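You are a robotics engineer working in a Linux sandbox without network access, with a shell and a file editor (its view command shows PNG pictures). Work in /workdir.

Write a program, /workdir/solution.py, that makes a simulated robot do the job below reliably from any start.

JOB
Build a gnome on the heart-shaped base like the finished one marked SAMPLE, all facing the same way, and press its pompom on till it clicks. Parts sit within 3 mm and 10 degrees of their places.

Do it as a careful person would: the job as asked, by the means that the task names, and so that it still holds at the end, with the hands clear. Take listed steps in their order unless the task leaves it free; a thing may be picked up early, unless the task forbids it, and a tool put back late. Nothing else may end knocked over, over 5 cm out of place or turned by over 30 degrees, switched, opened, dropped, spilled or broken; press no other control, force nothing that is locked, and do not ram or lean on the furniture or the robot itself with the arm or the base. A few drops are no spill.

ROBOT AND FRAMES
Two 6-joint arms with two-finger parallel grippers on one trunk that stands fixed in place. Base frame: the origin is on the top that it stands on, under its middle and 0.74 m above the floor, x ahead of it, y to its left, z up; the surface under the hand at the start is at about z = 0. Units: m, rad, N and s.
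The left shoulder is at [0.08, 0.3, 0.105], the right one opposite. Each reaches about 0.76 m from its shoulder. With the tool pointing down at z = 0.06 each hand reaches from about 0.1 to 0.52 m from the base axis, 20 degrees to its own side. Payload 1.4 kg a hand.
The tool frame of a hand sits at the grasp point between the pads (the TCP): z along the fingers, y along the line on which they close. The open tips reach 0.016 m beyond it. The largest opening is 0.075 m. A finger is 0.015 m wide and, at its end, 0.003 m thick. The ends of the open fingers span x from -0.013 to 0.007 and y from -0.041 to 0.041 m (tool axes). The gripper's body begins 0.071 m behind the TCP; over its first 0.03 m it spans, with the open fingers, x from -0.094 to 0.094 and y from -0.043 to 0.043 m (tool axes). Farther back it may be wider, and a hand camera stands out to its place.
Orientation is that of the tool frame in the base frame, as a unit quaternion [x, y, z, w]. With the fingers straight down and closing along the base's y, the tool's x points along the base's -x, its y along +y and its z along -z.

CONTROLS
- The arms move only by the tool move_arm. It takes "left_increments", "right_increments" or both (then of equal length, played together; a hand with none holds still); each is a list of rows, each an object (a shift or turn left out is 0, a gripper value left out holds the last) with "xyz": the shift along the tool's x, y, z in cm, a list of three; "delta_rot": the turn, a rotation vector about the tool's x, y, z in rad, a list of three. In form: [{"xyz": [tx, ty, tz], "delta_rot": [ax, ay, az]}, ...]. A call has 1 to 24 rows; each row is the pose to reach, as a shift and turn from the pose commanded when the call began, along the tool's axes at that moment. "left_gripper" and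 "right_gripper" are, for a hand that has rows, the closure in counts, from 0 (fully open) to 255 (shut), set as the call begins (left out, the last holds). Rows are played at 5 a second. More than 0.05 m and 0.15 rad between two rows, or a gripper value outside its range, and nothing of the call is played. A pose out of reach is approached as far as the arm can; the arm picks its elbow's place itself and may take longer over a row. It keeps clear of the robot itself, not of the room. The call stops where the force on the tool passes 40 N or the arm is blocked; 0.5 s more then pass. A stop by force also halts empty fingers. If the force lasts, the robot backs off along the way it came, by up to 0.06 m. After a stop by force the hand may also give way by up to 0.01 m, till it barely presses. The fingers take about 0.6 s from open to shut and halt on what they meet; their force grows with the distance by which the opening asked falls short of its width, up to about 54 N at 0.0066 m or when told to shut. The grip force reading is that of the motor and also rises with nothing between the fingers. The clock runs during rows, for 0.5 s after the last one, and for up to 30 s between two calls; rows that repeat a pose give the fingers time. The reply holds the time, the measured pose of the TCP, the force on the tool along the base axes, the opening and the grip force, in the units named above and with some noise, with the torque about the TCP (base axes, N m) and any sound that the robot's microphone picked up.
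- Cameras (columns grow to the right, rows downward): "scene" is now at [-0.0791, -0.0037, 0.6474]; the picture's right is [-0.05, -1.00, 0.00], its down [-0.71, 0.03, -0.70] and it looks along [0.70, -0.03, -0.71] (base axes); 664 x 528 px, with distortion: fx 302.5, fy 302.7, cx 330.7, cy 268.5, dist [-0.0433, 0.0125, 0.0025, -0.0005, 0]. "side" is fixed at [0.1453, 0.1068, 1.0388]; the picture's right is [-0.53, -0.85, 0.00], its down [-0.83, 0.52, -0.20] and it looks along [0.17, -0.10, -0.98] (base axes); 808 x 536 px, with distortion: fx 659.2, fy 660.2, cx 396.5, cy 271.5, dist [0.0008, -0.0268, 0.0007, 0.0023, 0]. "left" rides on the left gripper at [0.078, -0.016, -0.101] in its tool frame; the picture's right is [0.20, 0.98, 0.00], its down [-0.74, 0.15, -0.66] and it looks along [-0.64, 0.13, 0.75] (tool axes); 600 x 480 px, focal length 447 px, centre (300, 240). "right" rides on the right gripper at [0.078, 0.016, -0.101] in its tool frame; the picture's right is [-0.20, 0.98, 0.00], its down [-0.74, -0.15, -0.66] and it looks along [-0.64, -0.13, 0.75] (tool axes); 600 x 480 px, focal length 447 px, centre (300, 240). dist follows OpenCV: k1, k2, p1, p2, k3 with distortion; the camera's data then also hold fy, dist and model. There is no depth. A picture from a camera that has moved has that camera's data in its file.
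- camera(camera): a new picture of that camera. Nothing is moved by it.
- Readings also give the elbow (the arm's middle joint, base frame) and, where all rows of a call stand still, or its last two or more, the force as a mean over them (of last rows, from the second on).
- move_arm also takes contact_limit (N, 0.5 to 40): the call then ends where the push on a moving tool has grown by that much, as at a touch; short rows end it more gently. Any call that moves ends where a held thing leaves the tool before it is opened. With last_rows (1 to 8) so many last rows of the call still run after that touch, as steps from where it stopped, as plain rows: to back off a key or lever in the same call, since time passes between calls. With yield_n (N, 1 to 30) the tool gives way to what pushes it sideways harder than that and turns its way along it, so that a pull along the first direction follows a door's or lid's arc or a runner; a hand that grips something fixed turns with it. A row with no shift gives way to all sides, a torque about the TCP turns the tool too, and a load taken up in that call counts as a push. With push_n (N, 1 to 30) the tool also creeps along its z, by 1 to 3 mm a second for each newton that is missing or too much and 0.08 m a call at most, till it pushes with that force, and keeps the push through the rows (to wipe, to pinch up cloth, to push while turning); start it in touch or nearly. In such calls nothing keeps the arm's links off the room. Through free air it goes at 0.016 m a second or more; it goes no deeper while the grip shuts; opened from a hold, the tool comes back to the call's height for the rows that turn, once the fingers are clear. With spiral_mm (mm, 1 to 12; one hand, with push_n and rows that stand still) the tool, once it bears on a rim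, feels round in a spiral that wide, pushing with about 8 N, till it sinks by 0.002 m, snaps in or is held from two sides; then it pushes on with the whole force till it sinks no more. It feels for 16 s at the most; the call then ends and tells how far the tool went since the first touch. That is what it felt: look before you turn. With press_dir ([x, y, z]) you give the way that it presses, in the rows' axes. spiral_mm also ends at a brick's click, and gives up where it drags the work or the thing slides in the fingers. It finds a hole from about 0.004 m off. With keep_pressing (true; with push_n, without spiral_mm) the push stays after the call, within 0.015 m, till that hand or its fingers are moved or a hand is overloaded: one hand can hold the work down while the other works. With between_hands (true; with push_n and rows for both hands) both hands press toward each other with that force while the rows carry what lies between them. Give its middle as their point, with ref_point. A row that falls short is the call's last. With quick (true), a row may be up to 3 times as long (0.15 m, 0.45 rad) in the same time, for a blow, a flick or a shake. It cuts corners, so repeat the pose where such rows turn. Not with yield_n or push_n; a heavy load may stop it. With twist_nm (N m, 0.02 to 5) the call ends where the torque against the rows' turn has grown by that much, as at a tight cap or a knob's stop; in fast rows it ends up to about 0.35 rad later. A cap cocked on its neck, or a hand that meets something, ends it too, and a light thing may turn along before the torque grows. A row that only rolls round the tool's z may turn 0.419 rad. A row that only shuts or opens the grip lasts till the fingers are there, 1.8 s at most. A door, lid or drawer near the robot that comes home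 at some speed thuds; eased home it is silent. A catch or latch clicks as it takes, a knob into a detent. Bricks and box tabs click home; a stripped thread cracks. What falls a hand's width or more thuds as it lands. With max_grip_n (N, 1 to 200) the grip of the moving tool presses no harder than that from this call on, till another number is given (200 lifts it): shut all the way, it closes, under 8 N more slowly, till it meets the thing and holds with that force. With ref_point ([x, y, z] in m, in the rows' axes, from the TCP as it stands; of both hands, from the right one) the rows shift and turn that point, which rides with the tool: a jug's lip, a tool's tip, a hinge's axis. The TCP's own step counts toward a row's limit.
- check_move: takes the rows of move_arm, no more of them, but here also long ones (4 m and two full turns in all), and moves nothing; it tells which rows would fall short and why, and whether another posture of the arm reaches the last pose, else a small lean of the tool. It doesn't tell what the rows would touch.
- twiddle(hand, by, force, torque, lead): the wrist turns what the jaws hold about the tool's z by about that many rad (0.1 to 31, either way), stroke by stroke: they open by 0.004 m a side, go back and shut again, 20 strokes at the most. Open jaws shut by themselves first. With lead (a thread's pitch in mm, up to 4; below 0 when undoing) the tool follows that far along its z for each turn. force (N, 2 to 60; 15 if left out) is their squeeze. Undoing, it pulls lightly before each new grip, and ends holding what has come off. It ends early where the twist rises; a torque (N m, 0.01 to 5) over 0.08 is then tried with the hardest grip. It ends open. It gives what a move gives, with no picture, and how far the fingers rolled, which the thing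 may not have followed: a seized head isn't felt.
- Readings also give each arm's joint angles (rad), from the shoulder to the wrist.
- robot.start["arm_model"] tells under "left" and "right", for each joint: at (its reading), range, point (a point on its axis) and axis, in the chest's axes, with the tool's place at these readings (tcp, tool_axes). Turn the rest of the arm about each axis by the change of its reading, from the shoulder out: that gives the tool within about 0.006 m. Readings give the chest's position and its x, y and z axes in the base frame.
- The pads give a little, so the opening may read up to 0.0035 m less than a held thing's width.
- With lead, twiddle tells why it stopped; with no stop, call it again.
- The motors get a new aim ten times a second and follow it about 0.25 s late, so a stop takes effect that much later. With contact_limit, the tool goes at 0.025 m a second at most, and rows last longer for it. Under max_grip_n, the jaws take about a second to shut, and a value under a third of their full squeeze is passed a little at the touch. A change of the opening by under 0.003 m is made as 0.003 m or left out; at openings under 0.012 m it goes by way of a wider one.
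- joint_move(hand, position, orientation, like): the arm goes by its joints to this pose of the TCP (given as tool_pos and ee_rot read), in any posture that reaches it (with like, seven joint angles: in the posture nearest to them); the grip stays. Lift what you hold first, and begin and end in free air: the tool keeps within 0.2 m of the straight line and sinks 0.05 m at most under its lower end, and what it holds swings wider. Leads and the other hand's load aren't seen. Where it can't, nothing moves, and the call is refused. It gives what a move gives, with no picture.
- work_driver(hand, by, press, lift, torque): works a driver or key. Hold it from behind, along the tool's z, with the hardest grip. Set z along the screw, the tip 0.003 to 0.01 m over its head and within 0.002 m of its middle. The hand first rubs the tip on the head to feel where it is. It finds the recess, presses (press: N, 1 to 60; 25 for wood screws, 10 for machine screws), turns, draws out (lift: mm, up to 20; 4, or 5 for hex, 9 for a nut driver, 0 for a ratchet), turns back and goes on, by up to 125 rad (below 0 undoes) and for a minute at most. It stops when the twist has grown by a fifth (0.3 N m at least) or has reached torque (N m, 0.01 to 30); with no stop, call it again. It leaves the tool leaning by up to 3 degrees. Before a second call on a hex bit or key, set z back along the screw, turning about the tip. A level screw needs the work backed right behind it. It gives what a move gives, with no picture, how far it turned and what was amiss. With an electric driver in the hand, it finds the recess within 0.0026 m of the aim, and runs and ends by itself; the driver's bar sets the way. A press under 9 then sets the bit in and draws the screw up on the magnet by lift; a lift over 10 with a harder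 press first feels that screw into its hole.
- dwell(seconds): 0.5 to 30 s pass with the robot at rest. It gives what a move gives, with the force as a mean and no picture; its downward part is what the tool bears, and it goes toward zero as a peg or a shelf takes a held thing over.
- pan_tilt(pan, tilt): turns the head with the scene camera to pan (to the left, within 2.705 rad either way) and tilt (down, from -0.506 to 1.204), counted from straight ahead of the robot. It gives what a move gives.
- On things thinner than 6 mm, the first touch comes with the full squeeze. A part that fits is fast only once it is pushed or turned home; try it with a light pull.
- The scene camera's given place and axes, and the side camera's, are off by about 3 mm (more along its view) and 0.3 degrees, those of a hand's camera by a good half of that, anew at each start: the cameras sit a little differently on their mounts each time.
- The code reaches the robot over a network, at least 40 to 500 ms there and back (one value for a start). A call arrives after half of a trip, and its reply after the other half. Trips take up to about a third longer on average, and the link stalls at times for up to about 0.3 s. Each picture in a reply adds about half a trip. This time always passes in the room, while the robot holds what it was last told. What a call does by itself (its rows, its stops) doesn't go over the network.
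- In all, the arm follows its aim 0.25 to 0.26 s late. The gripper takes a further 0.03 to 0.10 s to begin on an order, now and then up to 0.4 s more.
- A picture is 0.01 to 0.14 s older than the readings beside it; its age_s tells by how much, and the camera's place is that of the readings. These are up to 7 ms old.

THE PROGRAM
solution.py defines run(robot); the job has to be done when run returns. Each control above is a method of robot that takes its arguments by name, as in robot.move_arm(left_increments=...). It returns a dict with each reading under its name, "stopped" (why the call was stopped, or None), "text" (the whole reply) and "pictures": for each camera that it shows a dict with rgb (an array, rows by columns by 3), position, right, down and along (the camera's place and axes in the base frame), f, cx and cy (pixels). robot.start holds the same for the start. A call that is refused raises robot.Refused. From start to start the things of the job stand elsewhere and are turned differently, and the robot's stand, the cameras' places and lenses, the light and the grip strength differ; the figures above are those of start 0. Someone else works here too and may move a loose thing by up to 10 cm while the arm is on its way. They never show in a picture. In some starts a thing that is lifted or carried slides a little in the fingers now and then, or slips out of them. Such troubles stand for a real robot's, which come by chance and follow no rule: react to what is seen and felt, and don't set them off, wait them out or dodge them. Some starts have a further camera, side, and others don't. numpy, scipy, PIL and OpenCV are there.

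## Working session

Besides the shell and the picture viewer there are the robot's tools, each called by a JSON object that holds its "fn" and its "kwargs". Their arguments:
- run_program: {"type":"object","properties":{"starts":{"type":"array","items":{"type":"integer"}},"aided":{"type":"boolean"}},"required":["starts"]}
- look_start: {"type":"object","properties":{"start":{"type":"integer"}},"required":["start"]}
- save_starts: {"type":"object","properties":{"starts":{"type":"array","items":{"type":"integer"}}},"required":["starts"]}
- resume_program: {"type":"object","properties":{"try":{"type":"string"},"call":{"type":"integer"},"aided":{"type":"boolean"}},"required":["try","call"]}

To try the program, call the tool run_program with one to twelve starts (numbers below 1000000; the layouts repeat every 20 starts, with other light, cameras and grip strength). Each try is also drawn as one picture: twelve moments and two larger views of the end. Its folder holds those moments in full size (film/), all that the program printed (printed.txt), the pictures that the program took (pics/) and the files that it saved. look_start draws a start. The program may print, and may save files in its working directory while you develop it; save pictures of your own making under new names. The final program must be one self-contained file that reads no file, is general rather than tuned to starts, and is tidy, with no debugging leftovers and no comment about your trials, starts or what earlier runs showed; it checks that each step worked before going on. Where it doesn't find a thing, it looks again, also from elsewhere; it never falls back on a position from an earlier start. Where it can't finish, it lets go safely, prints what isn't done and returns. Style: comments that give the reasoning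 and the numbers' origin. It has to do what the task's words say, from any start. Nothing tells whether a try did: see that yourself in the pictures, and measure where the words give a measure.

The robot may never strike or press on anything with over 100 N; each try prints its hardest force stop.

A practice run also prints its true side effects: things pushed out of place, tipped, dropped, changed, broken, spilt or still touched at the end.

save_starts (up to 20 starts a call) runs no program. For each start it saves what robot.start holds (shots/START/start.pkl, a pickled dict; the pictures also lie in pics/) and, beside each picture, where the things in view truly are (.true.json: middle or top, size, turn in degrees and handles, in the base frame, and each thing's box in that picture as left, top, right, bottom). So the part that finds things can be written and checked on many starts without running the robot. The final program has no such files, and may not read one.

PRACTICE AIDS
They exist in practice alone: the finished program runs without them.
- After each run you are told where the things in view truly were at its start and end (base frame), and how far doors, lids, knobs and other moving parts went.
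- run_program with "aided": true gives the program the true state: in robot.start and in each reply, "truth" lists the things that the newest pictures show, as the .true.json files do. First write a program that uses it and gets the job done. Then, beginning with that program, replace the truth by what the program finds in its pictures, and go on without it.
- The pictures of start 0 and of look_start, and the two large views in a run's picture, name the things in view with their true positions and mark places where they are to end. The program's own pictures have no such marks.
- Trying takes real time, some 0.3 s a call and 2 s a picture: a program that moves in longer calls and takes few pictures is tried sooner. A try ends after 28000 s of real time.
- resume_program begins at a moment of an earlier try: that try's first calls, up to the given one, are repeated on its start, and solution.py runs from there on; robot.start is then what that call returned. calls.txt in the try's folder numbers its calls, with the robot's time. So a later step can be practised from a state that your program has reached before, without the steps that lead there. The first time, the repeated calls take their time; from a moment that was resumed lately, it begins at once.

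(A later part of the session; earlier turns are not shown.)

```bash
cd /workdir; cat src/80_plans* src/85_builder*
```

```text
# ---------------------------------------------------------------- grips
# A grip is a pose of the tool in the part's frame. The jaws close level on the part's axis, the
# fingers lean by a pitch and come from an azimuth (0 is from the part's front), in degrees.

def grips(heights, azimuths, pitches, pad=(0, 0, 9), axis=(0, 0)):
    """All such grips, each with its cost: the first azimuth and pitch are the best."""
    found = []
    for (height, azimuth), pitch in product(np.broadcast(heights, azimuths), pitches):
        R = attitude((90 + azimuth) * DEG, pitch * DEG)
        cost = abs(pitch - pitches[0]) / 30 + (abs(azimuth) / 25 if len(azimuths) < 12 else 0)
        found.append((cost, pose(R, (np.array([*axis, height]) - R @ pad) * MM)))
    return found


ALL_ROUND = range(0, 360, 15)
BALL_PAD = (0.5, 0, 11.5)

# Width between the jaws; height above its seat at which it meets its post, pin or hole; how far
# off it may then be along its own x and y (all in metres); the grips.
Handling = namedtuple("Handling", "width entry play grips")
HANDLING = {
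    # Coming in aslant, a finger has to pass over a toe, so those grips are higher.
    "shoes": Handling(42 * MM, (POST_TOP - 20) * MM, (1.3 * MM,) * 2,
                      grips((13, 13, 13, 16.5, 16.5, 19.5, 19.5), (0, 10, -10, 20, -20, 30, -30), (50, 43, 36, 28, 20))),
    "body": Handling(55 * MM, (POST_TOP - 36) * MM, (1.3 * MM,) * 2, grips(20, ALL_ROUND, (42, 50, 35))),
    "beard": Handling(45.1 * MM, (POST_TOP - 91) * MM, (1.3 * MM,) * 2, grips(11.4, (0, 8, -8, 15, -15), (36, 43, 28, 50))),
    "nose": Handling(19 * MM, 7.05 * MM, (0.75 * MM,) * 2, grips(16, ALL_ROUND, (30, 38, 22, 46), BALL_PAD)),
    "stake": Handling(54.2 * MM, 17 * MM, (0.45 * MM, 0.6 * MM), grips(89, (0,), (20, 12, 28, 36, 44))),
    "hat": Handling(44.5 * MM, (POST_TOP - 103) * MM, (1.3 * MM,) * 2, grips(13, ALL_ROUND, (46, 53, 40))),
    "pompom": Handling(24.9 * MM, 8.9 * MM, (0.75 * MM,) * 2, grips(11.5, ALL_ROUND, (42, 50, 34, 58), BALL_PAD)),
    "base": Handling(9 * MM, 0, 0, grips(118, (0, 90, 180, 270) * 3, (36, 28, 44, 52), axis=POST)[:16]),
}
Plan = namedtuple("Plan", "cost hand grip opening turn")

# A part is carried, and an empty hand comes in, this far above where it would touch.
HEADROOM = 0.02
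LIFT = 0.04


def opening_for(name):
    return min(FULL_OPENING, HANDLING[name].width + 0.03)


def seat_of(belief, name, turn=0.0):
    parent, spot = SEAT[name]
    return belief.pose(parent) @ offset(spot) @ standing(0, 0, 0, turn)


def column(belief, hand, T, heights):
    """Postures for a pose of the tool raised by each of the heights, or None if one is out of reach."""
    postures = [belief.joints_for(hand, shifted(T, height * UP), 0.05) for height in heights]
    return None if any(q is None for q in postures) else postures


def strain(postures, clearance):
    """Cost of postures that come near a limit of the joints or near anything else."""
    postures = np.array(postures)
    spare = np.minimum(postures - JOINT_MIN, JOINT_MAX - postures).min()
    return max(0, 1 - spare / 0.25) + 0.6 * abs(postures[:, 4] - np.pi / 2).max() + max(0, 1 - clearance / 0.008)


def lowest_release(room, T, entry):
    """How far above its seat the hand has to let a part go, for the post not to meet the gripper; or None."""
    for height in np.arange(0, min(0.036, entry / 3), 0.004):
        postures = column(room.belief, room.hand, T, [height])
        if postures and room.clearance(postures)[0] > (0.004 if height else 0.0008):
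            return height
    return None


def ways_to_set(room, name, grip):
    """(cost, turn) for each way in which a part held by this grip can be set in its place."""
    entry = HANDLING[name].entry
    for turn in np.array(ALL_ROUND if name in BALL_HEIGHT else [0]) * DEG:
        T = seat_of(room.belief, name, turn) @ grip
        # The hand comes from the gnome's front half, so that it doesn't hide the nose's hole behind the post.
        if name == "nose" and T[:3, 2] @ seat_of(room.belief, name)[:3, 1] < 0.2:
            continue
        postures = column(room.belief, room.hand, T, (entry / 2, entry + HEADROOM))
        drop = lowest_release(room, T, entry) if postures else None
        if drop is not None:
            yield drop / 0.025 + strain(postures, room.clearance(postures).min()), turn


def plan_for(belief, name):
    """The best hand and grip that take a part from where it is and set it in its place, or None."""
    plans, opening = [], opening_for(name)
    for hand in SIDE:
        alone = belief.supposing(postures={OTHER[hand]: parked(OTHER[hand])})
        taking = Room(alone, hand, opening)
        setting = Room(alone, hand, HANDLING[name].width + 0.002, touching=[name])
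        for cost, grip in HANDLING[name].grips:
            postures = column(belief, hand, belief.pose(name) @ grip, (0, HEADROOM, LIFT))
            clearance = taking.clearance(postures).min() if postures else 0
            if clearance > 0.0012:
                plans += [Plan(cost + strain(postures, clearance) + more, hand, grip, opening, turn)
                          for more, turn in ways_to_set(setting, name, grip)]
    return min(plans, key=lambda plan: plan.cost, default=None)


# ---------------------------------------------------------------- turning the base

def sweep_of(start, shift, turn, count):
    """Poses of the base while it is shifted and turned evenly."""
    return [nudged(start, np.r_[shift, 0, 0, 0, turn] * share) for share in np.linspace(0, 1, count)]


def plate_clearance(belief, poses):
    rim = np.vstack([put(T, level(mirrored(HEART), z) * MM) for T in poses for z in (10, 20)])
    return min(piece.distance(put(inv(belief.pose(name)), rim)).min() for name in belief.things()
               if name not in belief.family("base") and belief.root(name) is None
               for piece in MODELS[name] if isinstance(piece, Solid))


def plan_turn(belief, shift, turn):
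    """The best hand and grip on the post for shifting and turning the base, or None."""
    plans, opening = [], opening_for("base")
    poses = sweep_of(belief.pose("base"), shift, turn, 5)
    for hand in SIDE:
        alone = belief.supposing(postures={OTHER[hand]: parked(OTHER[hand])})
        for cost, grip in HANDLING["base"].grips:
            columns = [column(belief, hand, T @ grip, (0, 0.03)) for T in poses]
            if all(columns):
                clearance = min(Room(alone.supposing({"base": poses[k]}), hand, opening).clearance(columns[k]).min()
                                for k in (0, 2, 4))
                if clearance > 0.003:
                    plans.append(Plan(cost + strain(sum(columns, []), clearance), hand, grip, opening, turn))
    return min(plans, key=lambda plan: plan.cost, default=None)


# ---------------------------------------------------------------- viewpoints

def view_merit(belief, lens, hand, q, names, focus, beside):
    """How much of the named things a posture shows; best seen crosswise to a camera at `beside`."""
    belief = belief.supposing(postures={hand: q})
    eye = belief.pose(hand + " camera")
    merit = sum(np.log(3 + len(outline(lens, eye, MODELS[name], belief.pose(name), belief.screens(name), 4)[0]))
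                for name in names)
    ray = unit(focus - eye[:3, 3])
    if beside is not None:
        merit += 2 * np.log(0.1 + norm(np.cross(unit(ray * [1, 1, 0]), unit((focus - beside) * [1, 1, 0]))))
    # Looking down by 30 degrees shows both the heights of things and their tops.
    return merit - ((np.arcsin(-ray[2]) - 30 * DEG) / (30 * DEG)) ** 2


def viewpoints(belief, lens, hand, names, focus, beside=None, others=()):
    """(merit, posture) for a hand's camera to watch things from, best first. `others`: the other arm's postures."""
    rooms = [Room(belief, hand, FULL_OPENING, other_q=q) for q in (belief.q[OTHER[hand]], *others)]
    mount, found = belief.local[hand + " camera"], []
    plane = np.arctan2(*(focus - arm_foot(hand))[1::-1])
    for azimuth, pitch, distance, dip in product(range(-84, 85, 12), (15, 28, 40, 52), (0.21, 0.25, 0.29, 0.34), (0.1, 0.3)):
        R = attitude(plane + azimuth * DEG, pitch * DEG) @ mount[:3, :3]
        # The fingers hide the picture's lower part, so the focus goes above its middle.
        q = belief.joints_for(hand, pose(R, focus - distance * R @ unit([0, -dip, 1])) @ inv(mount), 0.08)
        if q is not None and all(room.clearance([q])[0] > 0.018 for room in rooms):
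            found.append((view_merit(belief, lens, hand, q, names, focus, beside), q))
    return sorted(found, key=lambda view: -view[0])


# ---------------------------------------------------------------- the job

# How far a thing may be off without notice: sliding in the fingers, standing free, or seated.
SLIDE = sigmas(3, 5)
NUDGE = sigmas((4, 4, 0.1), (0.05, 0.05, 4))
RATTLE = sigmas((0.4, 0.4, 4), (1, 1, 2))
GRIP_FORCE = 40
# Pan and tilt of the head. The first view holds the whole table; the others are for looking again.
HEAD_VIEWS = ((-0.08, 0.9), (-0.5, 0.95), (0.35, 0.95), (0, 1.15), (-0.1, 0.7))


class Builder:
    def __init__(self, robot):
        self.robot, self.belief = robot, Belief(robot.start)
        self.arms = Arms(robot, self.belief)
        self.lens = {hand: Picture(robot.start["pictures"][hand]) for hand in SIDE}
        self.head_view, self.seated, self.acquainted, self.plan = None, [], False, None
        self.lost = {"nose"}

    # ------------------------------------------------------------ looking

    def picture(self, camera):
        return Picture(self.robot.camera(camera=camera)["pictures"][camera])

    def leeway(self, name):
        return SLIDE if self.belief.parent[name] in SIDE else RATTLE if name in self.seated else NUDGE

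    def look(self, hand, *wanted):
        """Learn from a hand's camera. Gives the things that it shows where they are now believed."""
        belief, camera = self.belief, hand + " camera"
        picture = self.picture(hand)
        if not belief.family(hand)[1:]:
            belief.see(picture, camera, hand + " fingers")
        eye = belief.pose(camera)
        shown = {name: len(outline(picture, eye, MODELS[name], belief.pose(name), belief.screens(name), 6)[0])
                 for name in belief.things() if norm(belief.pose(name)[:3, 3] - eye[:3, 3]) < 0.45}
        # What shows most comes first: it corrects the camera, and so narrows the search for the rest.
        seen = [name for name in sorted(shown, key=lambda name: -shown[name] * (3 if name in wanted else 1))
                if (shown[name] > 15 or name in wanted) and belief.see(picture, camera, name, self.leeway(name))]
        return set(seen)

    def expect(self, hand, *names):
        missing = set(names) - self.look(hand, *names)
        self.lost |= missing
        if missing:
            raise Trouble(f"the {hand} camera doesn't show the {' and the '.join(names)}")

    def watch(self, hand, names, focus, beside=None, others=(), near=None):
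        """Bring a hand's camera to a view of some things, if possible one close to the posture `near`."""
        belief = self.belief
        near, room = belief.q[hand] if near is None else near, Room(belief, hand)
        views = viewpoints(belief, self.lens[hand], hand, names, focus, beside, others)
        for _, q in sorted(views, key=lambda view: 3 * room.sweep(view[1], near) - view[0])[:6]:
            if self.arms.travel(hand, q, FULL_OPENING):
                return
        raise Trouble(f"the {hand} camera can't be brought to the {names[0]}")

    def locate(self, picture, name):
        """Find a thing in the head's picture: where it was, or else anywhere."""
        belief = self.belief
        if name in STOCK and name not in belief.local and STOCK[name][0] in belief.local:
            belief.place(name, STOCK[name][0], offset(STOCK[name][1]), sigmas((1, 1, 0.2), (0.1, 0.1, 1)))
        search = Search(belief, picture, "scene camera", name)
        if name in belief.local:
            if name not in SEAT and belief.see(picture, "scene camera", name, NUDGE):
                return True
            if name in SEAT and name not in self.lost:
                return True
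        T = search.best()
        if T is None or name == "nose" and search.places()[0][0] < 0.55:
            return name == "nose"
        if name in ROUND:
            T = standing(*T[:3, 3], yaw_of(belief.pose(STOCK[name][0])))
        self.lost.discard(name)
        belief.sight(name, "scene camera", T, sigmas((3, 3, 0.2), (0.05, 0.05, 4)))
        belief.see(picture, "scene camera", name)
        return True

    def survey(self):
        """Look the table over from the head, with the arms out of the way."""
        belief = self.belief
        for hand in SIDE:
            self.go(hand, parked(hand))
        missing = [name for name in ("beard board", "hat board", "base", "sample", *SEAT)
                   if name not in self.seated and not (name in belief.local and belief.root(name))]
        for view in HEAD_VIEWS:
            if view != self.head_view:
                self.robot.pan_tilt(pan=view[0], tilt=view[1])
            picture = self.picture("scene")
            if view != self.head_view:
                belief.place("scene camera", None, picture.told, sigmas(4, 0.35))
            self.head_view = view
            missing = [name for name in missing if not self.locate(picture, name)]
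            if not missing:
                return
        raise Trouble(f"the {' and the '.join(missing)} can't be found")

    # ------------------------------------------------------------ handling

    def go(self, hand, q, opening=None, then=()):
        """Travel to a posture. The other arm is parked if it is in the way of that or of the postures `then`."""
        belief, other = self.belief, OTHER[hand]
        crowded = any(Room(belief, other, other_q=later).clearance([belief.q[other]])[0] < 0.015 for later in (q, *then))
        if crowded or not self.arms.travel(hand, q, opening):
            self.arms.travel(other, parked(other))
            if not self.arms.travel(hand, q, opening):
                raise Trouble(f"the {hand} arm has no clear way")

    def take(self, name, plan):
        """Close a hand on a thing, looking again at each step down."""
        belief, arms, hand = self.belief, self.arms, plan.hand

        def tool(height):
            return shifted(belief.pose(name) @ plan.grip, height * UP)

        above = belief.joints_for(hand, tool(LIFT))
        if Room(belief, OTHER[hand], other_q=above).clearance([belief.q[OTHER[hand]]])[0] < 0.06:
            self.go(OTHER[hand], parked(OTHER[hand]))
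        self.watch(hand, [name], put(belief.pose(name), MODELS[name][0].middle), near=above)
        self.expect(hand, name)
        self.go(hand, belief.joints_for(hand, tool(LIFT)), plan.opening, [belief.joints_for(hand, tool(0))])
        for height in (HEADROOM, 0.005):
            self.expect(hand, name)
            arms.glide(hand, tool(height))
        self.expect(hand, name)
        play = 0.6 if name in BALL_HEIGHT else 1.2
        arms.settle(hand, hand, tool(0), np.diag(1 / sigmas(play, 1.5)))
        width = arms.shut(hand, GRIP_FORCE)
        if not -0.004 < width - HANDLING[name].width < 0.002:
            raise Trouble(f"the {hand} hand closed on {width / MM:.0f} mm, not on the {name}")
        belief.hang(name, hand)
        belief.loosen(name, sigmas((0.4, 0.8, 0.4), 1))

    def release(self, name, hand, parent):
        belief = self.belief
        belief.hang(name, parent)
        self.arms.open(hand, opening_for(name))
        self.arms.rise(hand, 0.03)

    def turn_base(self, yaw):
        """Turn the base by its post, sliding it on the table."""
        belief, arms = self.belief, self.arms
        for _ in range(5):
            turn = wrap(yaw - yaw_of(belief.pose("base")))
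            if abs(turn) < 3 * DEG:
                return
            plan, shift = self.plan_base(turn)
            self.take("base", plan)
            hand, start, grip = plan.hand, belief.pose("base"), inv(belief.local["base"])
            # Drawn up by 6 mm, the soft arm takes most of the base's weight, so that it slides and doesn't tip.
            poses = sweep_of(shifted(start, 0.006 * UP), shift, plan.turn, 3 + int(abs(plan.turn) / 0.08))
            arms.follow(hand, [T @ grip for T in [poses[0], *poses]], free=False)
            self.look(hand, "base")
            level_pose = standing(*belief.pose("base")[:2, 3], -MM, yaw_of(start) + plan.turn)
            arms.glide(hand, level_pose @ inv(belief.local["base"]), 0.003, free=False)
            self.release("base", hand, None)
            belief.stand("base", 0, sigmas((1.5, 1.5, 0.2), (0.05, 0.05, 1)))
            self.expect(hand, "base")

    def plan_base(self, turn):
        """A grip and a shift for the whole turn, or else for as much of it as can be made."""
        belief = self.belief
        start = belief.pose("base")
        for share in (1, 0.6, 0.35):
            for shift in np.vstack([[0, 0], circle(0.012, corners=8), circle(0.025, corners=8)]):
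                if plate_clearance(belief, sweep_of(start, shift, share * turn, 12)[3:]) > 0.012:
                    plan = plan_turn(belief, shift, share * turn)
                    if plan:
                        return plan, shift
                    break
        raise Trouble("there is no room to turn the base")

    def arrange(self, name):
        """Turn the base if a part can't be set well as it stands. Before the hat covers the post,
        the base is turned to face as the sample does."""
        belief = self.belief
        T, final = belief.pose("base"), yaw_of(belief.pose("sample"))
        facing = abs(wrap(yaw_of(T) - final)) < 5 * DEG
        # A turn now costs 0.8, and so does one that remains to be made.
        options = [(0.8 * (not facing), yaw_of(T))] * int(facing or name not in ("hat", "pompom"))
        options += [(0.8, final)] * (not facing)
        if name not in ("hat", "pompom"):
            options += [(1.6 + abs(more) / 200, final + more * DEG) for more in (-25, 25, -50, 50, -75, 75)]
        best = np.inf, final
        for cost, yaw in sorted(options):
            if cost < best[0] and len(options) > 1:
                plan = plan_for(belief.supposing({"base": standing(*T[:3, 3], yaw)}), name)
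                best = min(best, (cost + (plan.cost if plan else np.inf), yaw))
        if "hat" not in self.seated and (len(options) > 1 or not facing):
            self.turn_base(best[1])

    def pick(self, name):
        plan = plan_for(self.belief, name)
        if plan is None:
            raise Trouble(f"no grip reaches the {name} and its place")
        self.take(name, plan)
        self.arms.rise(plan.hand, LIFT)
        self.expect(plan.hand, name)
        return plan

    def inspect(self, name, hand):
        """Look with both hands' cameras at a part and the thing that takes it."""
        wanted = {name, SEAT[name][0]}
        missing = wanted - self.look(hand, *wanted) - self.look(OTHER[hand], *wanted)
        if missing:
            raise Trouble(f"neither hand's camera shows the {' and the '.join(missing)}")

    def enter(self, name, hand, place):
        """Bring a part's hole over its post, or its peg over its hole, and feel whether it goes in.

        The stroke is made by the shoulder alone: that is nearly upright, and the only line that the arm keeps exactly.
        """
        belief, arms = self.belief, self.arms
        _, entry, play, _ = HANDLING[name]
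        # After a failure it is tried round about, in case the pictures mislead a little.
        for aside in np.vstack([[0, 0], [0, 0], circle(0.6, corners=6)[[0, 3, 1, 4, 2, 5]], circle(1.2, corners=6)]):
            for _ in range(5):
                stroke = belief.joint_effects(hand, name)[:, 1]
                gauge = np.diag(1 / np.r_[0.4 * np.array(play), sigmas(1.2, 1.2)[2:]]) @ both(place(0)[:3, :3].T)
                gauge[:2, 2] -= gauge[:2, :2] @ stroke[:2] / stroke[2]
                hover = nudged(place(entry) @ pose(p=[*(aside * play), 0]), stroke / stroke[2] * 0.003)
                if _ and abs(gauge @ twist_to(hover, belief.pose(name))).max() < 1.3:
                    break
                arms.settle(hand, name, hover, gauge)
                self.inspect(name, hand)
            step = (twist_to(place(entry), belief.pose(name))[2] - 0.004) / stroke[2] * np.eye(6)[1]
            start = belief.q[hand]
            arms.nudge(hand, step, free=False)
            belief.loosen("base", sigmas((0.2, 0.2, 0), (0, 0, 0.2)))
            belief.loosen(name, sigmas(0.1, 0.2))
            self.inspect(name, hand)
            if twist_to(place(entry), belief.pose(name))[2] > 0.0018:
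                return
            arms.nudge(hand, (start - belief.q[hand]) * np.eye(6)[1])
        raise Trouble(f"the {name} doesn't go in")

    def insert(self, name, plan):
        """Set a held part in its place, while the other hand's camera watches from the side."""
        belief, arms = self.belief, self.arms
        hand, watcher, parent = plan.hand, OTHER[plan.hand], SEAT[name][0]
        entry = HANDLING[name].entry

        def place(height):
            return shifted(seat_of(belief, name, plan.turn), height * UP)

        def tool(height):
            return place(height) @ inv(belief.local[name])

        def miss(height):
            return twist_to(belief.pose(name), place(height))

        low = belief.joints_for(hand, tool(0))
        self.go(hand, belief.joints_for(hand, tool(entry + HEADROOM)), then=[low])
        hovering = belief.supposing(postures={hand: belief.joints_for(hand, tool(entry))})
        self.watch(watcher, [name, parent], place(entry)[:3, 3], hovering.pose(hand + " camera")[:3, 3], [low])
        self.inspect(name, hand)
        arms.glide(hand, tool(entry + 0.007), 0.006)
        self.inspect(name, hand)
        self.enter(name, hand, place)
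        drop = lowest_release(Room(belief, hand, touching=[name], loaded=False), tool(0), entry) or 0
        while miss(drop)[2] > 0.002:
            before = miss(drop)[2]
            arms.glide(hand, tool(drop + max(0, before - 0.025)), 0.006, free=before > 0.025)
            if before - miss(drop)[2] < min(0.5 * before, 0.008):
                break
        belief.loosen("base", sigmas((1, 1, 0), (0, 0, 1)))
        self.inspect(name, hand)
        if name == "pompom":
            self.press(hand)
        self.release(name, hand, parent)
        belief.place(name, parent, inv(belief.pose(parent)) @ place(0), sigmas((0.3, 0.3, 0.2), (0.3, 0.3, 2)))
        belief.loosen("base", sigmas((1, 1, 0), (0, 0, 1)))
        self.seated.append(name)
        self.inspect(name, hand)

    def press(self, hand):
        for _ in range(8):
            self.arms.rise(hand, -0.004, 0.002, free=False)
            print(self.arms.reply["text"])

    def held(self, hand):
        return next((name for name in self.belief.things() if self.belief.parent[name] == hand), None)

    def withdraw(self, hand):
        """After trouble: keep a part that is still held, let go of all else, and go straight up."""
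        belief, arms, name = self.belief, self.arms, self.held(hand)
        if name is None and norm(belief.q[hand] - parked(hand)) < 0.1:
            return
        if name in SEAT and abs(arms.shut(hand, GRIP_FORCE) - HANDLING[name].width) > 0.005:
            belief.hang(name, None)
            self.lost.add(name)
        elif name == "base":
            belief.hang(name, None)
            belief.stand(name, 0, NUDGE)
        if self.held(hand) is None and belief.opening[hand] < 0.07:
            arms.open(hand, min(FULL_OPENING, belief.opening[hand] + 0.02))
        T = belief.pose(hand)
        heights = [z for z in np.arange(0, 0.24 - T[2, 3], 0.01) if column(belief, hand, T, [z])]
        if heights:
            arms.rise(hand, heights[-1], 0.015)

    def work(self):
        belief = self.belief
        self.survey()
        if not self.acquainted:
            for hand, names in (("left", ["beard board", "body", "shoes"]), ("right", ["hat board", "hat", "pompom"]),
                                ("right", ["sample"])):
                self.watch(hand, names, belief.pose(names[0])[:3, 3] + 0.03 * UP)
                self.expect(hand, names[0])
            self.acquainted = True
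        self.finish()

    def finish(self):
        for name in SEAT:
            if name not in self.seated:
                if not self.belief.root(name):
                    self.arrange(name)
                    self.plan = self.pick(name)
                self.insert(name, self.plan)
        for hand in SIDE:
            self.go(hand, parked(hand))

    def build(self, first=None):
        for attempt in range(4):
            try:
                if attempt == 0 and first:
                    first()
                    return self.finish()
                for hand in SIDE:
                    self.withdraw(hand)
                return self.work()
            except Trouble as trouble:
                pass
```

```bash
cd /workdir; cat dev/mk.py dev/hook.py dev/s_on.py dev/rp.py dev/a4.py dev/lg.sh dev/ov.py; ls runs | tail -12; ls dev
```

```text
# mk.py [run call] [extra.py]: build solution.py with the harness
import sys,glob,pickle,base64
a=sys.argv[1:]; s=''.join(open(f).read() for f in sorted(glob.glob('src/[0-8]*.py')))+open('dev/hook.py').read()
if a and a[0][0].isdigit():
    D=pickle.load(open(glob.glob(f'runs/{a[0]}*/dbg.pkl')[0],'rb')); s+=f'STATE={base64.b64encode(D["ckpt"][int(a[1])])!r}; CALL0={a[1]}\n'; a=a[2:]
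for f in a: s+=open(f).read()
open('solution.py','w').write(s); compile(s,'s','exec')
# ---- development harness
import pickle, traceback, time, base64, zlib
np.set_printoptions(precision=1,suppress=True,linewidth=200,floatmode='fixed')
NAMES={'base':'gnome base','shoes':'gnome shoe block','body':'gnome body','beard':'gnome beard','nose':'gnome nose','hat':'gnome hat','stake':'heart stake','pompom':'pink pompom','sample':'sample gnome','beard board':'beard board','hat board':'hat board'}
class Spy:
    def __init__(s,robot): s.r=robot; s.start=robot.start; s.Refused=robot.Refused; s.n=CALL0; s.last=None; s.pic=None; s.t=0
    def __getattr__(s,k):
        def f(**a):
            s.n+=1; r=getattr(s.r,k)(**a); s.last=r; s.t=r.get('clock',s.t)
            if k=='move_arm': MOVES.append((s.n,a,{x:y for x,y in r.items() if x not in('pictures','truth','text')}))
            if k=='camera': PICS.append(s.n); s.pic=(s.n,{x:y for x,y in r['pictures'][a['camera']].items() if x!='rgb'},r.get('truth'))
            if r.get('stopped') or r.get('heard'): say('!!',r.get('stopped') or '',r.get('heard') or '')
            return r
        return f
MOVES=[]; LOOKS=[]; PICS=[]; LINES=[]; SEEN=[]; CALL0=0; STATE=None; CKPT={}; DEPTH=[0]
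def say(*a): LINES.append('%3d %4.0f '%(SPY.n,SPY.t)+' '.join(str(x) for x in a))
_absorb=Belief.absorb; _see=Belief.see
def absorb(s,H,m,n): s._m=m; _absorb(s,H,m,n)
def see(s,pic,cam,name,moved_by=None):
    s._m=None; t=s.P[s.slot[name],s.slot[name]].trace(); s._w=0; r=_see(s,pic,cam,name,moved_by); m=s._m; w=s._w; del s._m,s._w
    if r is not None: SEEN.append(f"{name.replace(' fingers','F').replace(' board','B')}:"+(f'{m.quality:.2f}/{m.count}/{m.surprise:.0f}'+'!'*w if r else 'X'))
    return r
_loosen=Belief.loosen
def loosen(s,n,sg):
    if n in s.local and hasattr(s,'_w'): s._w=1
    _loosen(s,n,sg)
Belief.loosen=loosen; Belief.absorb=absorb; Belief.see=see
def snap(b): return dict(belief=copy(b.belief).__dict__,goal=b.arms.goal,command=b.arms.command,lag={h:l.__dict__ for h,l in b.arms.lag.items()},rest={k:(('PLAN',tuple(v)) if isinstance(v,Plan) else v) for k,v in b.__dict__.items() if k not in('robot','belief','arms','lens')})
def held_miss(b):
    B=b.belief; o=''
    for n in SEAT:
        if n in B.local and B.parent[n] in SIDE and SEAT[n][0] in B.local:
            S=seat_of(B,n); e=twist_to(B.pose(n),S)
            if norm(e[:2])<.02: o+=f' [{n} xy {(S[:3,:3].T@e[:3])[:2]*1000} z {e[2]*1000:.1f} (entry{(e[2]-HANDLING[n].entry)*1000:+.1f}) rot {S[:3,:3].T@e[3:]/DEG}]'
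    return o
def wrapm(cls,name,before=None,after=None):
    f=getattr(cls,name)
    def g(s,*a,**k):
        if before: before(s,*a,**k)
        r=f(s,*a,**k)
        if after: after(s,r,*a,**k)
        return r
    setattr(cls,name,g)
def logged(b,cam):
    B=b.belief; LOOKS.append(dict(n=SPY.pic[0],data=SPY.pic[1],truth=SPY.pic[2],cam=cam,eye=B.pose(cam+' camera'),poses={n:B.pose(n) for n in B.things()+['left fingers','right fingers']},opening=dict(B.opening),q=dict(B.q)))
def a_look(b,r,hand,*w): logged(b,hand); say('look',hand[0],'MISSING' if set(w)-r else '',*SEEN,held_miss(b)); SEEN.clear()
def a_survey(b,r,*a): logged(b,'scene'); say('survey',*SEEN,' '.join('%s:%d,%d,%d/%d'%(n.replace(' board','B'),*np.round(b.belief.pose(n)[:3,3]*1000),round(yaw_of(b.belief.pose(n))/DEG)) for n in b.belief.things())); SEEN.clear()
def a_send(A,r,hand,postures,way=None,**o):
    MOVES[-1][2].update(goal=postures[-1],way=way,lag=A.lag[hand].values.copy()); B=A.belief; e=twist_to(forward(hand,B.q[hand]),forward(hand,postures[-1]))
    say('  move',hand[0],len(postures) if way is None else ''.join('-.+'[int(w)+1] for w in way),'at',np.round(B.pose(hand)[:3,3]*1000).astype(int),'err',e[:3]*1000,'F',A.reply[hand+'_wrist_force'],'w %.1f'%(B.opening[hand]*1000),held_miss(BUILDER))
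def b_take(b,name,plan):
    R=plan.grip[:3,:3]; say('== take',name,plan.hand,'cost %.1f az %.0f pitch %.0f turn %.0f'%(plan.cost,wrap(np.arctan2(R[1,2],R[0,2])-np.pi/2)/DEG,np.arccos(-R[2,2])/DEG,plan.turn/DEG))
def ckpt(tag):
    def f(b,name=None,*a): CKPT[SPY.n]=zlib.compress(pickle.dumps((tag,name,[tuple(x) for x in a],snap(b)))); say('== CKPT',tag,name)
    return f
wrapm(Builder,'look',after=a_look); wrapm(Builder,'survey',after=a_survey); wrapm(Arms,'send',after=a_send); wrapm(Builder,'take',before=b_take)
wrapm(Builder,'insert',before=ckpt('insert')); wrapm(Builder,'arrange',before=ckpt('arrange'))
_ti=Trouble.__init__
def ti(s,*a): _ti(s,*a); say('TROUBLE',*a,*SEEN); SEEN.clear()
Trouble.__init__=ti
def restore(blob):
    tag,name,a,S=pickle.loads(zlib.decompress(base64.b64decode(blob))); b=Builder.__new__(Builder); b.robot=SPY
    b.belief=Belief.__new__(Belief); b.belief.views={}; b.belief.__dict__.update(S['belief']); b.arms=Arms.__new__(Arms); b.arms.__dict__.update(robot=SPY,belief=b.belief,reply=SPY.start,goal=S['goal'],command=S['command'],lag={h:Lag() for h in SIDE}); [b.arms.lag[h].__dict__.update(S['lag'][h]) for h in SIDE]
    b.__dict__.update({k:(Plan(*v[1]) if isinstance(v,tuple) and v and isinstance(v[0],str) and v[0]=='PLAN' else v) for k,v in S['rest'].items()}); v=Picture(dict(rgb=np.zeros((480,600,3),np.uint8),f=447,cx=300,cy=240,right=[1,0,0],down=[0,1,0],along=[0,0,1],position=[0,0,0])); b.lens=dict(left=v,right=v)
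    return b,tag,name,[Plan(*x) for x in a]
def script(b,tag,name,a): b.build()
def run(robot):
    global SPY,BUILDER
    SPY=Spy(robot); np.seterr(all='ignore')
    try:
        if STATE: BUILDER,*rest=restore(STATE)
        else: BUILDER,rest=Builder(SPY),(None,None,None)
        script(BUILDER,*rest)
    except Exception: say('Traceback',' | '.join(l.strip() for l in traceback.format_exc().split('\n') if '^' not in l and '~' not in l and 'in g' not in l and 'r=f(' not in l)[-500:])
    finally:
        open('log.txt','w').write('\n'.join(LINES)+'\n'); pickle.dump(dict(moves=MOVES,start={x:y for x,y in robot.start.items() if x not in('pictures','truth','text')},pics=PICS,looks=LOOKS,ckpt=CKPT),open('dbg.pkl','wb'))
        print('\n'.join(l for l in LINES if 'TROUBLE' in l or 'Traceback' in l or '!!' in l)[-700:])
def script(b,tag,name,a):
    b.build((lambda: b.insert(name,a[0])) if tag=='insert' else (lambda: None))
NOOV=1
exec(open('dev/ov.py').read()); exec(open('dev/hook.py').read())
np.set_printoptions(precision=1,suppress=True,linewidth=170)
class _S: start=None; n=0; t=0; pic=None
SPY=_S()
def replay(run,call,upto,each=None):
    global BUILDER
    D=pickle.load(open(glob.glob(f'runs/{run}*/dbg.pkl')[0],'rb')); b,tag,name,a=restore(base64.b64encode(D['ckpt'][call])); BUILDER=b
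    L=looks(run); M={n:(x,r) for n,x,r in D['moves']}; B=b.belief
    for n in range(call+1,upto+1):
        SPY.n=n
        if n in M:
            x,r=M[n]; h='left' if 'left_increments' in x else 'right'; B.moved(h,A([read_joints(r,h)])); B.opening[h]=r[h+'_gripper_width']
        elif n in L and L[n]['cam']!='scene':
            e=L[n]; SPY.pic=(n,e['data'],None); b.picture=lambda c:pic(e)
            if each: each(b,e)
            b.look(e['cam'],name,SEAT[name][0])
    return b
exec(open('dev/rp.py').read())
b=replay('023',268,350)
import re
for x in LINES: print(re.sub(r'(leftF|sample|nose|shoes|body):\S+ ','',x)[:150])
exec(open('dev/mv.py').read())
M=moves('023','right'); W={int(l.split()[0]):l.split()[4] for l in open('runs/023_start3/log.txt') if ' move r ' in l and len(l.split()[4])==6}
S=[(A(['-.+'.index(c)-1 for c in W[b['n']]]),(b['j']-a['j'])*1000) for a,b in zip(M,M[1:]) if b['n'] in W and 276<b['n']<790 and W[b['n']] not in('.+....','.-....','......')]
for j in range(6):
    on=A([w[j]*d[j] for w,d in S if w[j]]); off=A([d[j] for w,d in S if not w[j]])
    print(j+1,len(on),np.histogram(on,[-9,.5,1.5,2.5,3.5,5.5,7.5,10.5,50])[0],'held rms %.1f'%off.std())
#!/bin/bash
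# lg.sh run from to [grep -v pattern]: compact log
awk -v a=$2 -v b=$3 '$1>=a && $1<=b' runs/$1*/log.txt | grep -v "${4:-@@}" | sed 's/ w [0-9.]* //; s/F \[[^]]*\]//; s/err \[[^]]*\]//; s/rightF:[^ ]* //;s/leftF:[^ ]* //; s/ z [0-9.-]* / /; s/ at \[[^]]*\]//; s/[a-z]*B:[^ ]* //g; s/sample:[^ ]* //; s/:0\./:./g; s/  */ /g; s/\[ /[/g' | cut -c1-150
# ov.py run cols scale n[:x:y:half] ... : overlays of the belief on the pictures
exec(open('dev/shape2.py').read())
import sys
def looks(run):
    d=glob.glob(f'runs/{run}*')[0]; D=pickle.load(open(d+'/dbg.pkl','rb')); out={}
    files=[f for f in sorted(glob.glob(d+'/pics/*.png'),key=lambda f:int(f.split('/')[-1].split('_')[0])) if '/000_' not in f]
    ns=D.get('pics',[e['n'] for e in D['looks']]); by=dict(zip(ns[::-1],files[::-1]))
    for e in D['looks']: e['file']=by[e['n']]; out[e['n']]=e
    return out
def pic(e): return Picture({**e['data'],'rgb':cv2.imread(e['file'])[...,::-1]})
def mods(e): return {n:(MODELS[n] if n in MODELS else hand_model(round(e['opening'][n.split()[0]],4)),T) for n,T in e['poses'].items()}
if __name__=='__main__' and 'NOOV' not in globals():
    L=looks(sys.argv[1]); ims=[]; sc=float(sys.argv[3])
    for a in sys.argv[4:]:
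        raw=a.endswith('r'); a=a.rstrip('r').split(':'); e=L[int(a[0])]; v=pic(e); z=2 if len(a)==1 else 4
        im=draw(v,e['eye'],[] if raw else list(mods(e).values()),z=z,flip=e['cam']!='scene')
        if len(a)>1:
            c=v.project(e['eye'],put(e['poses'][a[1]],A([0,0,float(a[2])*MM]))); c=(v.size-1-c if e['cam']!='scene' else c)*z; h=int(a[3])*z
            im=cv2.getRectSubPix(im,(int(2.5*h),2*h),(float(c[0]),float(c[1])))
        im=cv2.resize(im,(int(600*sc),int(480*sc)),interpolation=cv2.INTER_AREA); cv2.putText(im,a[0]+e['cam'][0],(3,14),0,.5,(0,255,255),1); ims.append(im)
    tile(ims,int(sys.argv[2]))
014_start0
015_start0
016_start0
017_start0
018_start1
018_start2
019_start2
019_start3
020_start3
021_start3
022_start3
023_start3
a1.py
a2.py
a3.py
a4.py
cal.pkl
cams.pkl
crop.py
e1.py
e10.py
e2.py
e3.py
e4.py
e5.py
e6.py
e7.py
e8.py
e9.py
hook.py
kin0.py
lg.sh
lib0.py
m1.py
m2.py
mk.py
mont.py
mv.py
off.py
ov.py
par_left.pkl
par_right.pkl
r1.py
reach.py
refit.py
rp.py
s_a.py
s_on.py
shape.py
shape2.py
sheet.py
t1.py
t10.py
t11.py
t12.py
t13.py
t14.py
t15.py
t16.py
t17.py
t18.py
t19.py
t2.py
t20.py
t21.py
t22.py
t23.py
t24.py
t25.py
t3.py
t4.py
t5.py
t6.py
t7.py
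t8.py
t9.py
tab.py
vis0.py
```

```bash
cd /workdir; bash dev/lg.sh 023 235 330
```

```text
235 367 look r beard:.52/150/5 nose:.60/63/2 base:.78/44/6 body:.80/46/1 
235 367 == CKPT arrange stake
235 367 == take base right cost 0.6 az 0 pitch 36 turn 23
236 374 move l 24 
237 376 move l 1 
238 383 move r 24 
239 386 move r 8 
240 386 look r base:.80/172/4 beard:.54/133/2 shoes:.65/143/2 body:.80/71/0 stake:.64/128/0 nose:.49/86/1 
241 389 move r 7 
242 389 look r base:.67/64/1 beard:.70/84/4 
243 391 move r 3 
244 391 look r base:.73/83/4 beard:.69/116/1 nose:.80/131/0 
245 393 move r 3 
246 393 look r base:.73/95/4 beard:.61/164/4 nose:.80/149/2 
247 395 move r .+..-- 
248 397 move r ..+..+ 
249 398 move r ..+-.. 
250 400 move r ...... 
251 402 move r 10 
252 402 look r base:.74/76/3 beard:.55/167/2 nose:.85/145/0 body:.65/27/0 
253 405 move r 4 
254 406 move r ...... 
255 408 move r 4 
256 408 look r base:.68/76/1 beard:.71/87/2 nose:.75/88/1 
256 408 == take stake right cost 0.1 az 0 pitch 20 turn 0
257 414 move r 15 
258 414 look r stake:.74/221/6 hat:.60/109/2 base:.94/50/1 
259 416 move r 4 
260 416 look r stake:.75/233/9 hat:.73/45/0 base:.95/29/1 
261 418 move r 3 
262 418 look r stake:.77/248/1 hat:.55/33/0 base:.93/25/0 
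263 421 move r 3 
264 421 look r stake:.77/250/0 hat:.60/35/1 
265 423 move r .+.... 
266 424 move r ...... 
267 426 move r 6 
268 426 look r stake:.72/261/8 hat:.69/37/1 base:.95/31/0 
268 426 == CKPT insert stake
269 430 move r 10 [stake xy [-0.2 0.6] (entry+19.6) rot [0.2 -0.1 0.0]]
270 437 move l 24 [stake xy [-0.2 0.6] (entry+19.6) rot [0.2 -0.1 0.0]]
271 441 move l 14 [stake xy [-0.2 0.6] (entry+19.6) rot [0.2 -0.1 0.0]]
272 441 look r stake:.70/261/2 base:.83/94/7 beard:.85/104/1 [stake xy [-1.2 0.7] (entry+20.0) rot [0.2 -0.1 -0.1]]
273 441 look l base:.87/140/2 stake:.72/148/7 beard:.81/104/4 body:.77/87/0 shoes:.80/73/0 [stake xy [-1.2 0.4] (entry+20.6) rot [0.3 -0.1 -0.1]]
274 444 move r 4 [stake xy [-0.4 -1.9] (entry+3.7) rot [-0.3 -0.1 0.3]]
275 444 look r stake:.70/261/0 base:.82/112/3 beard:.83/111/1 nose:.82/66/1 body:.64/27/0 [stake xy [-0.2 -1.8] (entry+3.3) rot [-0.3 -0.2 0.3]]
276 444 look l base:.88/140/4 stake:.72/121/1 beard:.80/102/4 body:.75/87/0 shoes:.80/69/0 [stake xy [-0.2 -1.8] (entry+3.4) rot [-0.2 -0.2 0.3]]
277 446 move r .+-.+. [stake xy [0.3 1.7] (entry+4.1) rot [0.1 -0.5 0.2]]
278 448 move r ..+..+ [stake xy [-0.6 1.8] (entry+4.8) rot [0.2 -0.2 -0.5]]
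279 449 move r ..+..+ [stake xy [0.1 0.4] (entry+3.4) rot [-0.0 -0.3 -0.5]]
280 450 move r ..-..+ [stake xy [-0.5 0.3] (entry+4.6) rot [-0.0 -0.2 -1.0]]
281 452 move r .+-..- [stake xy [-0.0 0.1] (entry+4.3) rot [-0.1 -0.3 -0.7]]
282 453 move r .+-... [stake xy [-0.0 -0.2] (entry+3.0) rot [-0.6 -0.5 -0.8]]
283 454 move r ..-... [stake xy [-0.5 0.2] (entry+4.8) rot [-0.5 -0.4 -0.8]]
284 456 move r .-+-.- [stake xy [0.4 -0.6] (entry+0.6) rot [-0.0 -0.2 -0.5]]
285 458 move r .--... [stake xy [1.1 -1.1] (entry+0.6) rot [-0.1 -0.3 -0.6]]
286 459 move r ..-.-. [stake xy [-0.2 -0.9] (entry+1.1) rot [-0.1 -0.0 -0.5]]
287 459 look r stake:.67/261/1 base:.85/110/4 beard:.82/113/1 nose:.83/63/0 body:.63/25/0 [stake xy [0.2 -1.3] (entry+0.6) rot [-0.1 -0.2 -0.5]]
288 459 look l base:.87/140/3 stake:.73/127/2 beard:.83/124/4 body:.76/89/0 shoes:.76/63/1 [stake xy [1.8 -1.7] (entry+0.8) rot [-0.1 -0.2 -0.6]]
289 462 move r ..-.-. [stake xy [0.4 -1.9] (entry+1.1) rot [-0.1 0.1 -0.5]]
290 463 move r ..-..- [stake xy [0.5 -1.2] (entry+1.7) rot [-0.0 0.1 -0.2]]
291 464 move r ..-... [stake xy [-0.6 2.3] (entry+4.8) rot [0.6 0.3 -0.2]]
292 466 move r ..+..+ [stake xy [-0.3 0.9] (entry+2.9) rot [0.3 0.3 -0.5]]
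293 467 move r ..+... [stake xy [-0.3 0.9] (entry+2.9) rot [0.3 0.3 -0.5]]
294 468 move r ..+... [stake xy [-0.2 0.9] (entry+2.9) rot [0.3 0.2 -0.5]]
295 469 move r ..+... [stake xy [-0.2 0.9] (entry+2.9) rot [0.3 0.2 -0.5]]
296 470 move r ..+... [stake xy [-0.2 0.9] (entry+2.9) rot [0.3 0.2 -0.5]]
297 472 move r ..+... [stake xy [0.1 0.3] (entry+2.4) rot [0.2 0.2 -0.5]]
298 473 move r ..-..+ [stake xy [-0.5 1.3] (entry+4.2) rot [0.4 0.4 -0.8]]
299 473 look r stake:.70/261/0 base:.84/117/0 beard:.82/106/1 body:.62/23/0 [stake xy [-2.4 1.3] (entry+4.2) rot [0.3 0.4 -0.9]]
300 473 look l base:.88/139/5 stake:.74/145/4 beard:.80/115/4 body:.76/90/1 shoes:.74/63/1 [stake xy [0.1 0.6] (entry+4.4) rot [0.4 0.4 -0.8]]
301 476 move r .+-.-. [stake xy [-1.1 0.2] (entry+4.4) rot [0.3 0.6 -0.8]]
302 477 move r .+-..- [stake xy [-0.9 1.7] (entry+3.9) rot [0.2 0.4 -0.2]]
303 478 move r ..+... [stake xy [0.0 -0.8] (entry+2.1) rot [-0.1 0.3 -0.1]]
304 480 move r ..-..- [stake xy [-0.0 -0.2] (entry+2.7) rot [-0.0 0.3 0.0]]
305 481 move r ..-... [stake xy [0.0 -0.2] (entry+2.7) rot [-0.0 0.3 0.0]]
306 482 move r ..-... [stake xy [-0.7 1.3] (entry+4.1) rot [0.2 0.4 0.0]]
307 483 move r ..+... [stake xy [-0.0 0.5] (entry+4.0) rot [0.1 0.3 -0.0]]
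308 484 move r .+-..+ [stake xy [-0.6 1.3] (entry+4.1) rot [0.2 0.3 -0.1]]
309 486 move r ..+... [stake xy [-0.2 0.3] (entry+3.8) rot [-0.0 0.3 0.0]]
310 487 move r .+-... [stake xy [-0.4 0.3] (entry+3.8) rot [-0.0 0.3 -0.1]]
311 487 look r stake:.70/261/0 base:.84/117/0 beard:.81/107/1 body:.60/24/0 [stake xy [-2.4 0.7] (entry+3.4) rot [-0.1 0.3 -0.1]]
312 487 look l base:.88/141/6 stake:.72/142/1 beard:.81/106/3 body:.79/91/1 shoes:.78/65/0 [stake xy [0.4 -0.0] (entry+3.6) rot [-0.0 0.2 -0.1]]
313 490 move r .+-..+ [stake xy [-0.2 1.3] (entry+3.6) rot [0.1 0.3 -0.3]]
314 491 move r ..+..+ [stake xy [1.0 -0.4] (entry+2.4) rot [-0.3 0.3 -0.8]]
315 492 move r ..-.-. [stake xy [0.1 -0.1] (entry+4.0) rot [-0.3 0.5 -0.8]]
316 493 move r .+-... [stake xy [-0.0 -0.2] (entry+3.7) rot [-0.3 0.4 -0.7]]
317 494 move r .+-... [stake xy [-0.1 0.1] (entry+3.9) rot [-0.3 0.5 -0.7]]
318 496 move r .+-... [stake xy [-0.1 0.1] (entry+3.9) rot [-0.3 0.5 -0.7]]
319 497 move r .+-... [stake xy [0.5 0.5] (entry+0.9) rot [-0.6 0.2 -0.8]]
320 498 move r .-..-. [stake xy [-0.4 -0.1] (entry+2.9) rot [-0.7 0.4 -0.7]]
321 500 move r .-+-.- [stake xy [-0.1 0.4] (entry+1.6) rot [-0.1 0.5 -0.2]]
322 501 move r .-.... [stake xy [-0.2 1.8] (entry+3.0) rot [0.3 0.5 -0.2]]
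323 501 look r MISSING stake:.70/261/0 base:X beard:.76/114/29 body:.59/25/5 [stake xy [-2.5 1.9] (entry+2.9) rot [0.2 0.6 -0.2]]
324 501 look l base:.87/140/13 stake:.69/140/2 beard:.77/121/12 body:.75/84/2 shoes:.77/71/1 [stake xy [-2.4 1.4] (entry+2.1) rot [0.2 0.4 -0.2]]
325 504 move r .-+.+. [stake xy [0.4 1.0] (entry+2.9) rot [0.4 0.2 -0.4]]
326 505 move r ....-- [stake xy [-1.0 0.9] (entry+3.2) rot [0.3 0.5 0.1]]
327 506 move r ..+..- [stake xy [0.6 0.0] (entry+2.7) rot [0.1 0.2 0.3]]
328 508 move r ..-..+ [stake xy [-0.9 2.1] (entry+5.3) rot [0.5 0.5 -0.2]]
329 509 move r .++... [stake xy [0.8 0.5] (entry+2.9) rot [0.2 0.3 -0.4]]
330 510 move r ..-.-. [stake xy [0.3 1.7] (entry+4.6) rot [0.4 0.4 -0.4]]
```

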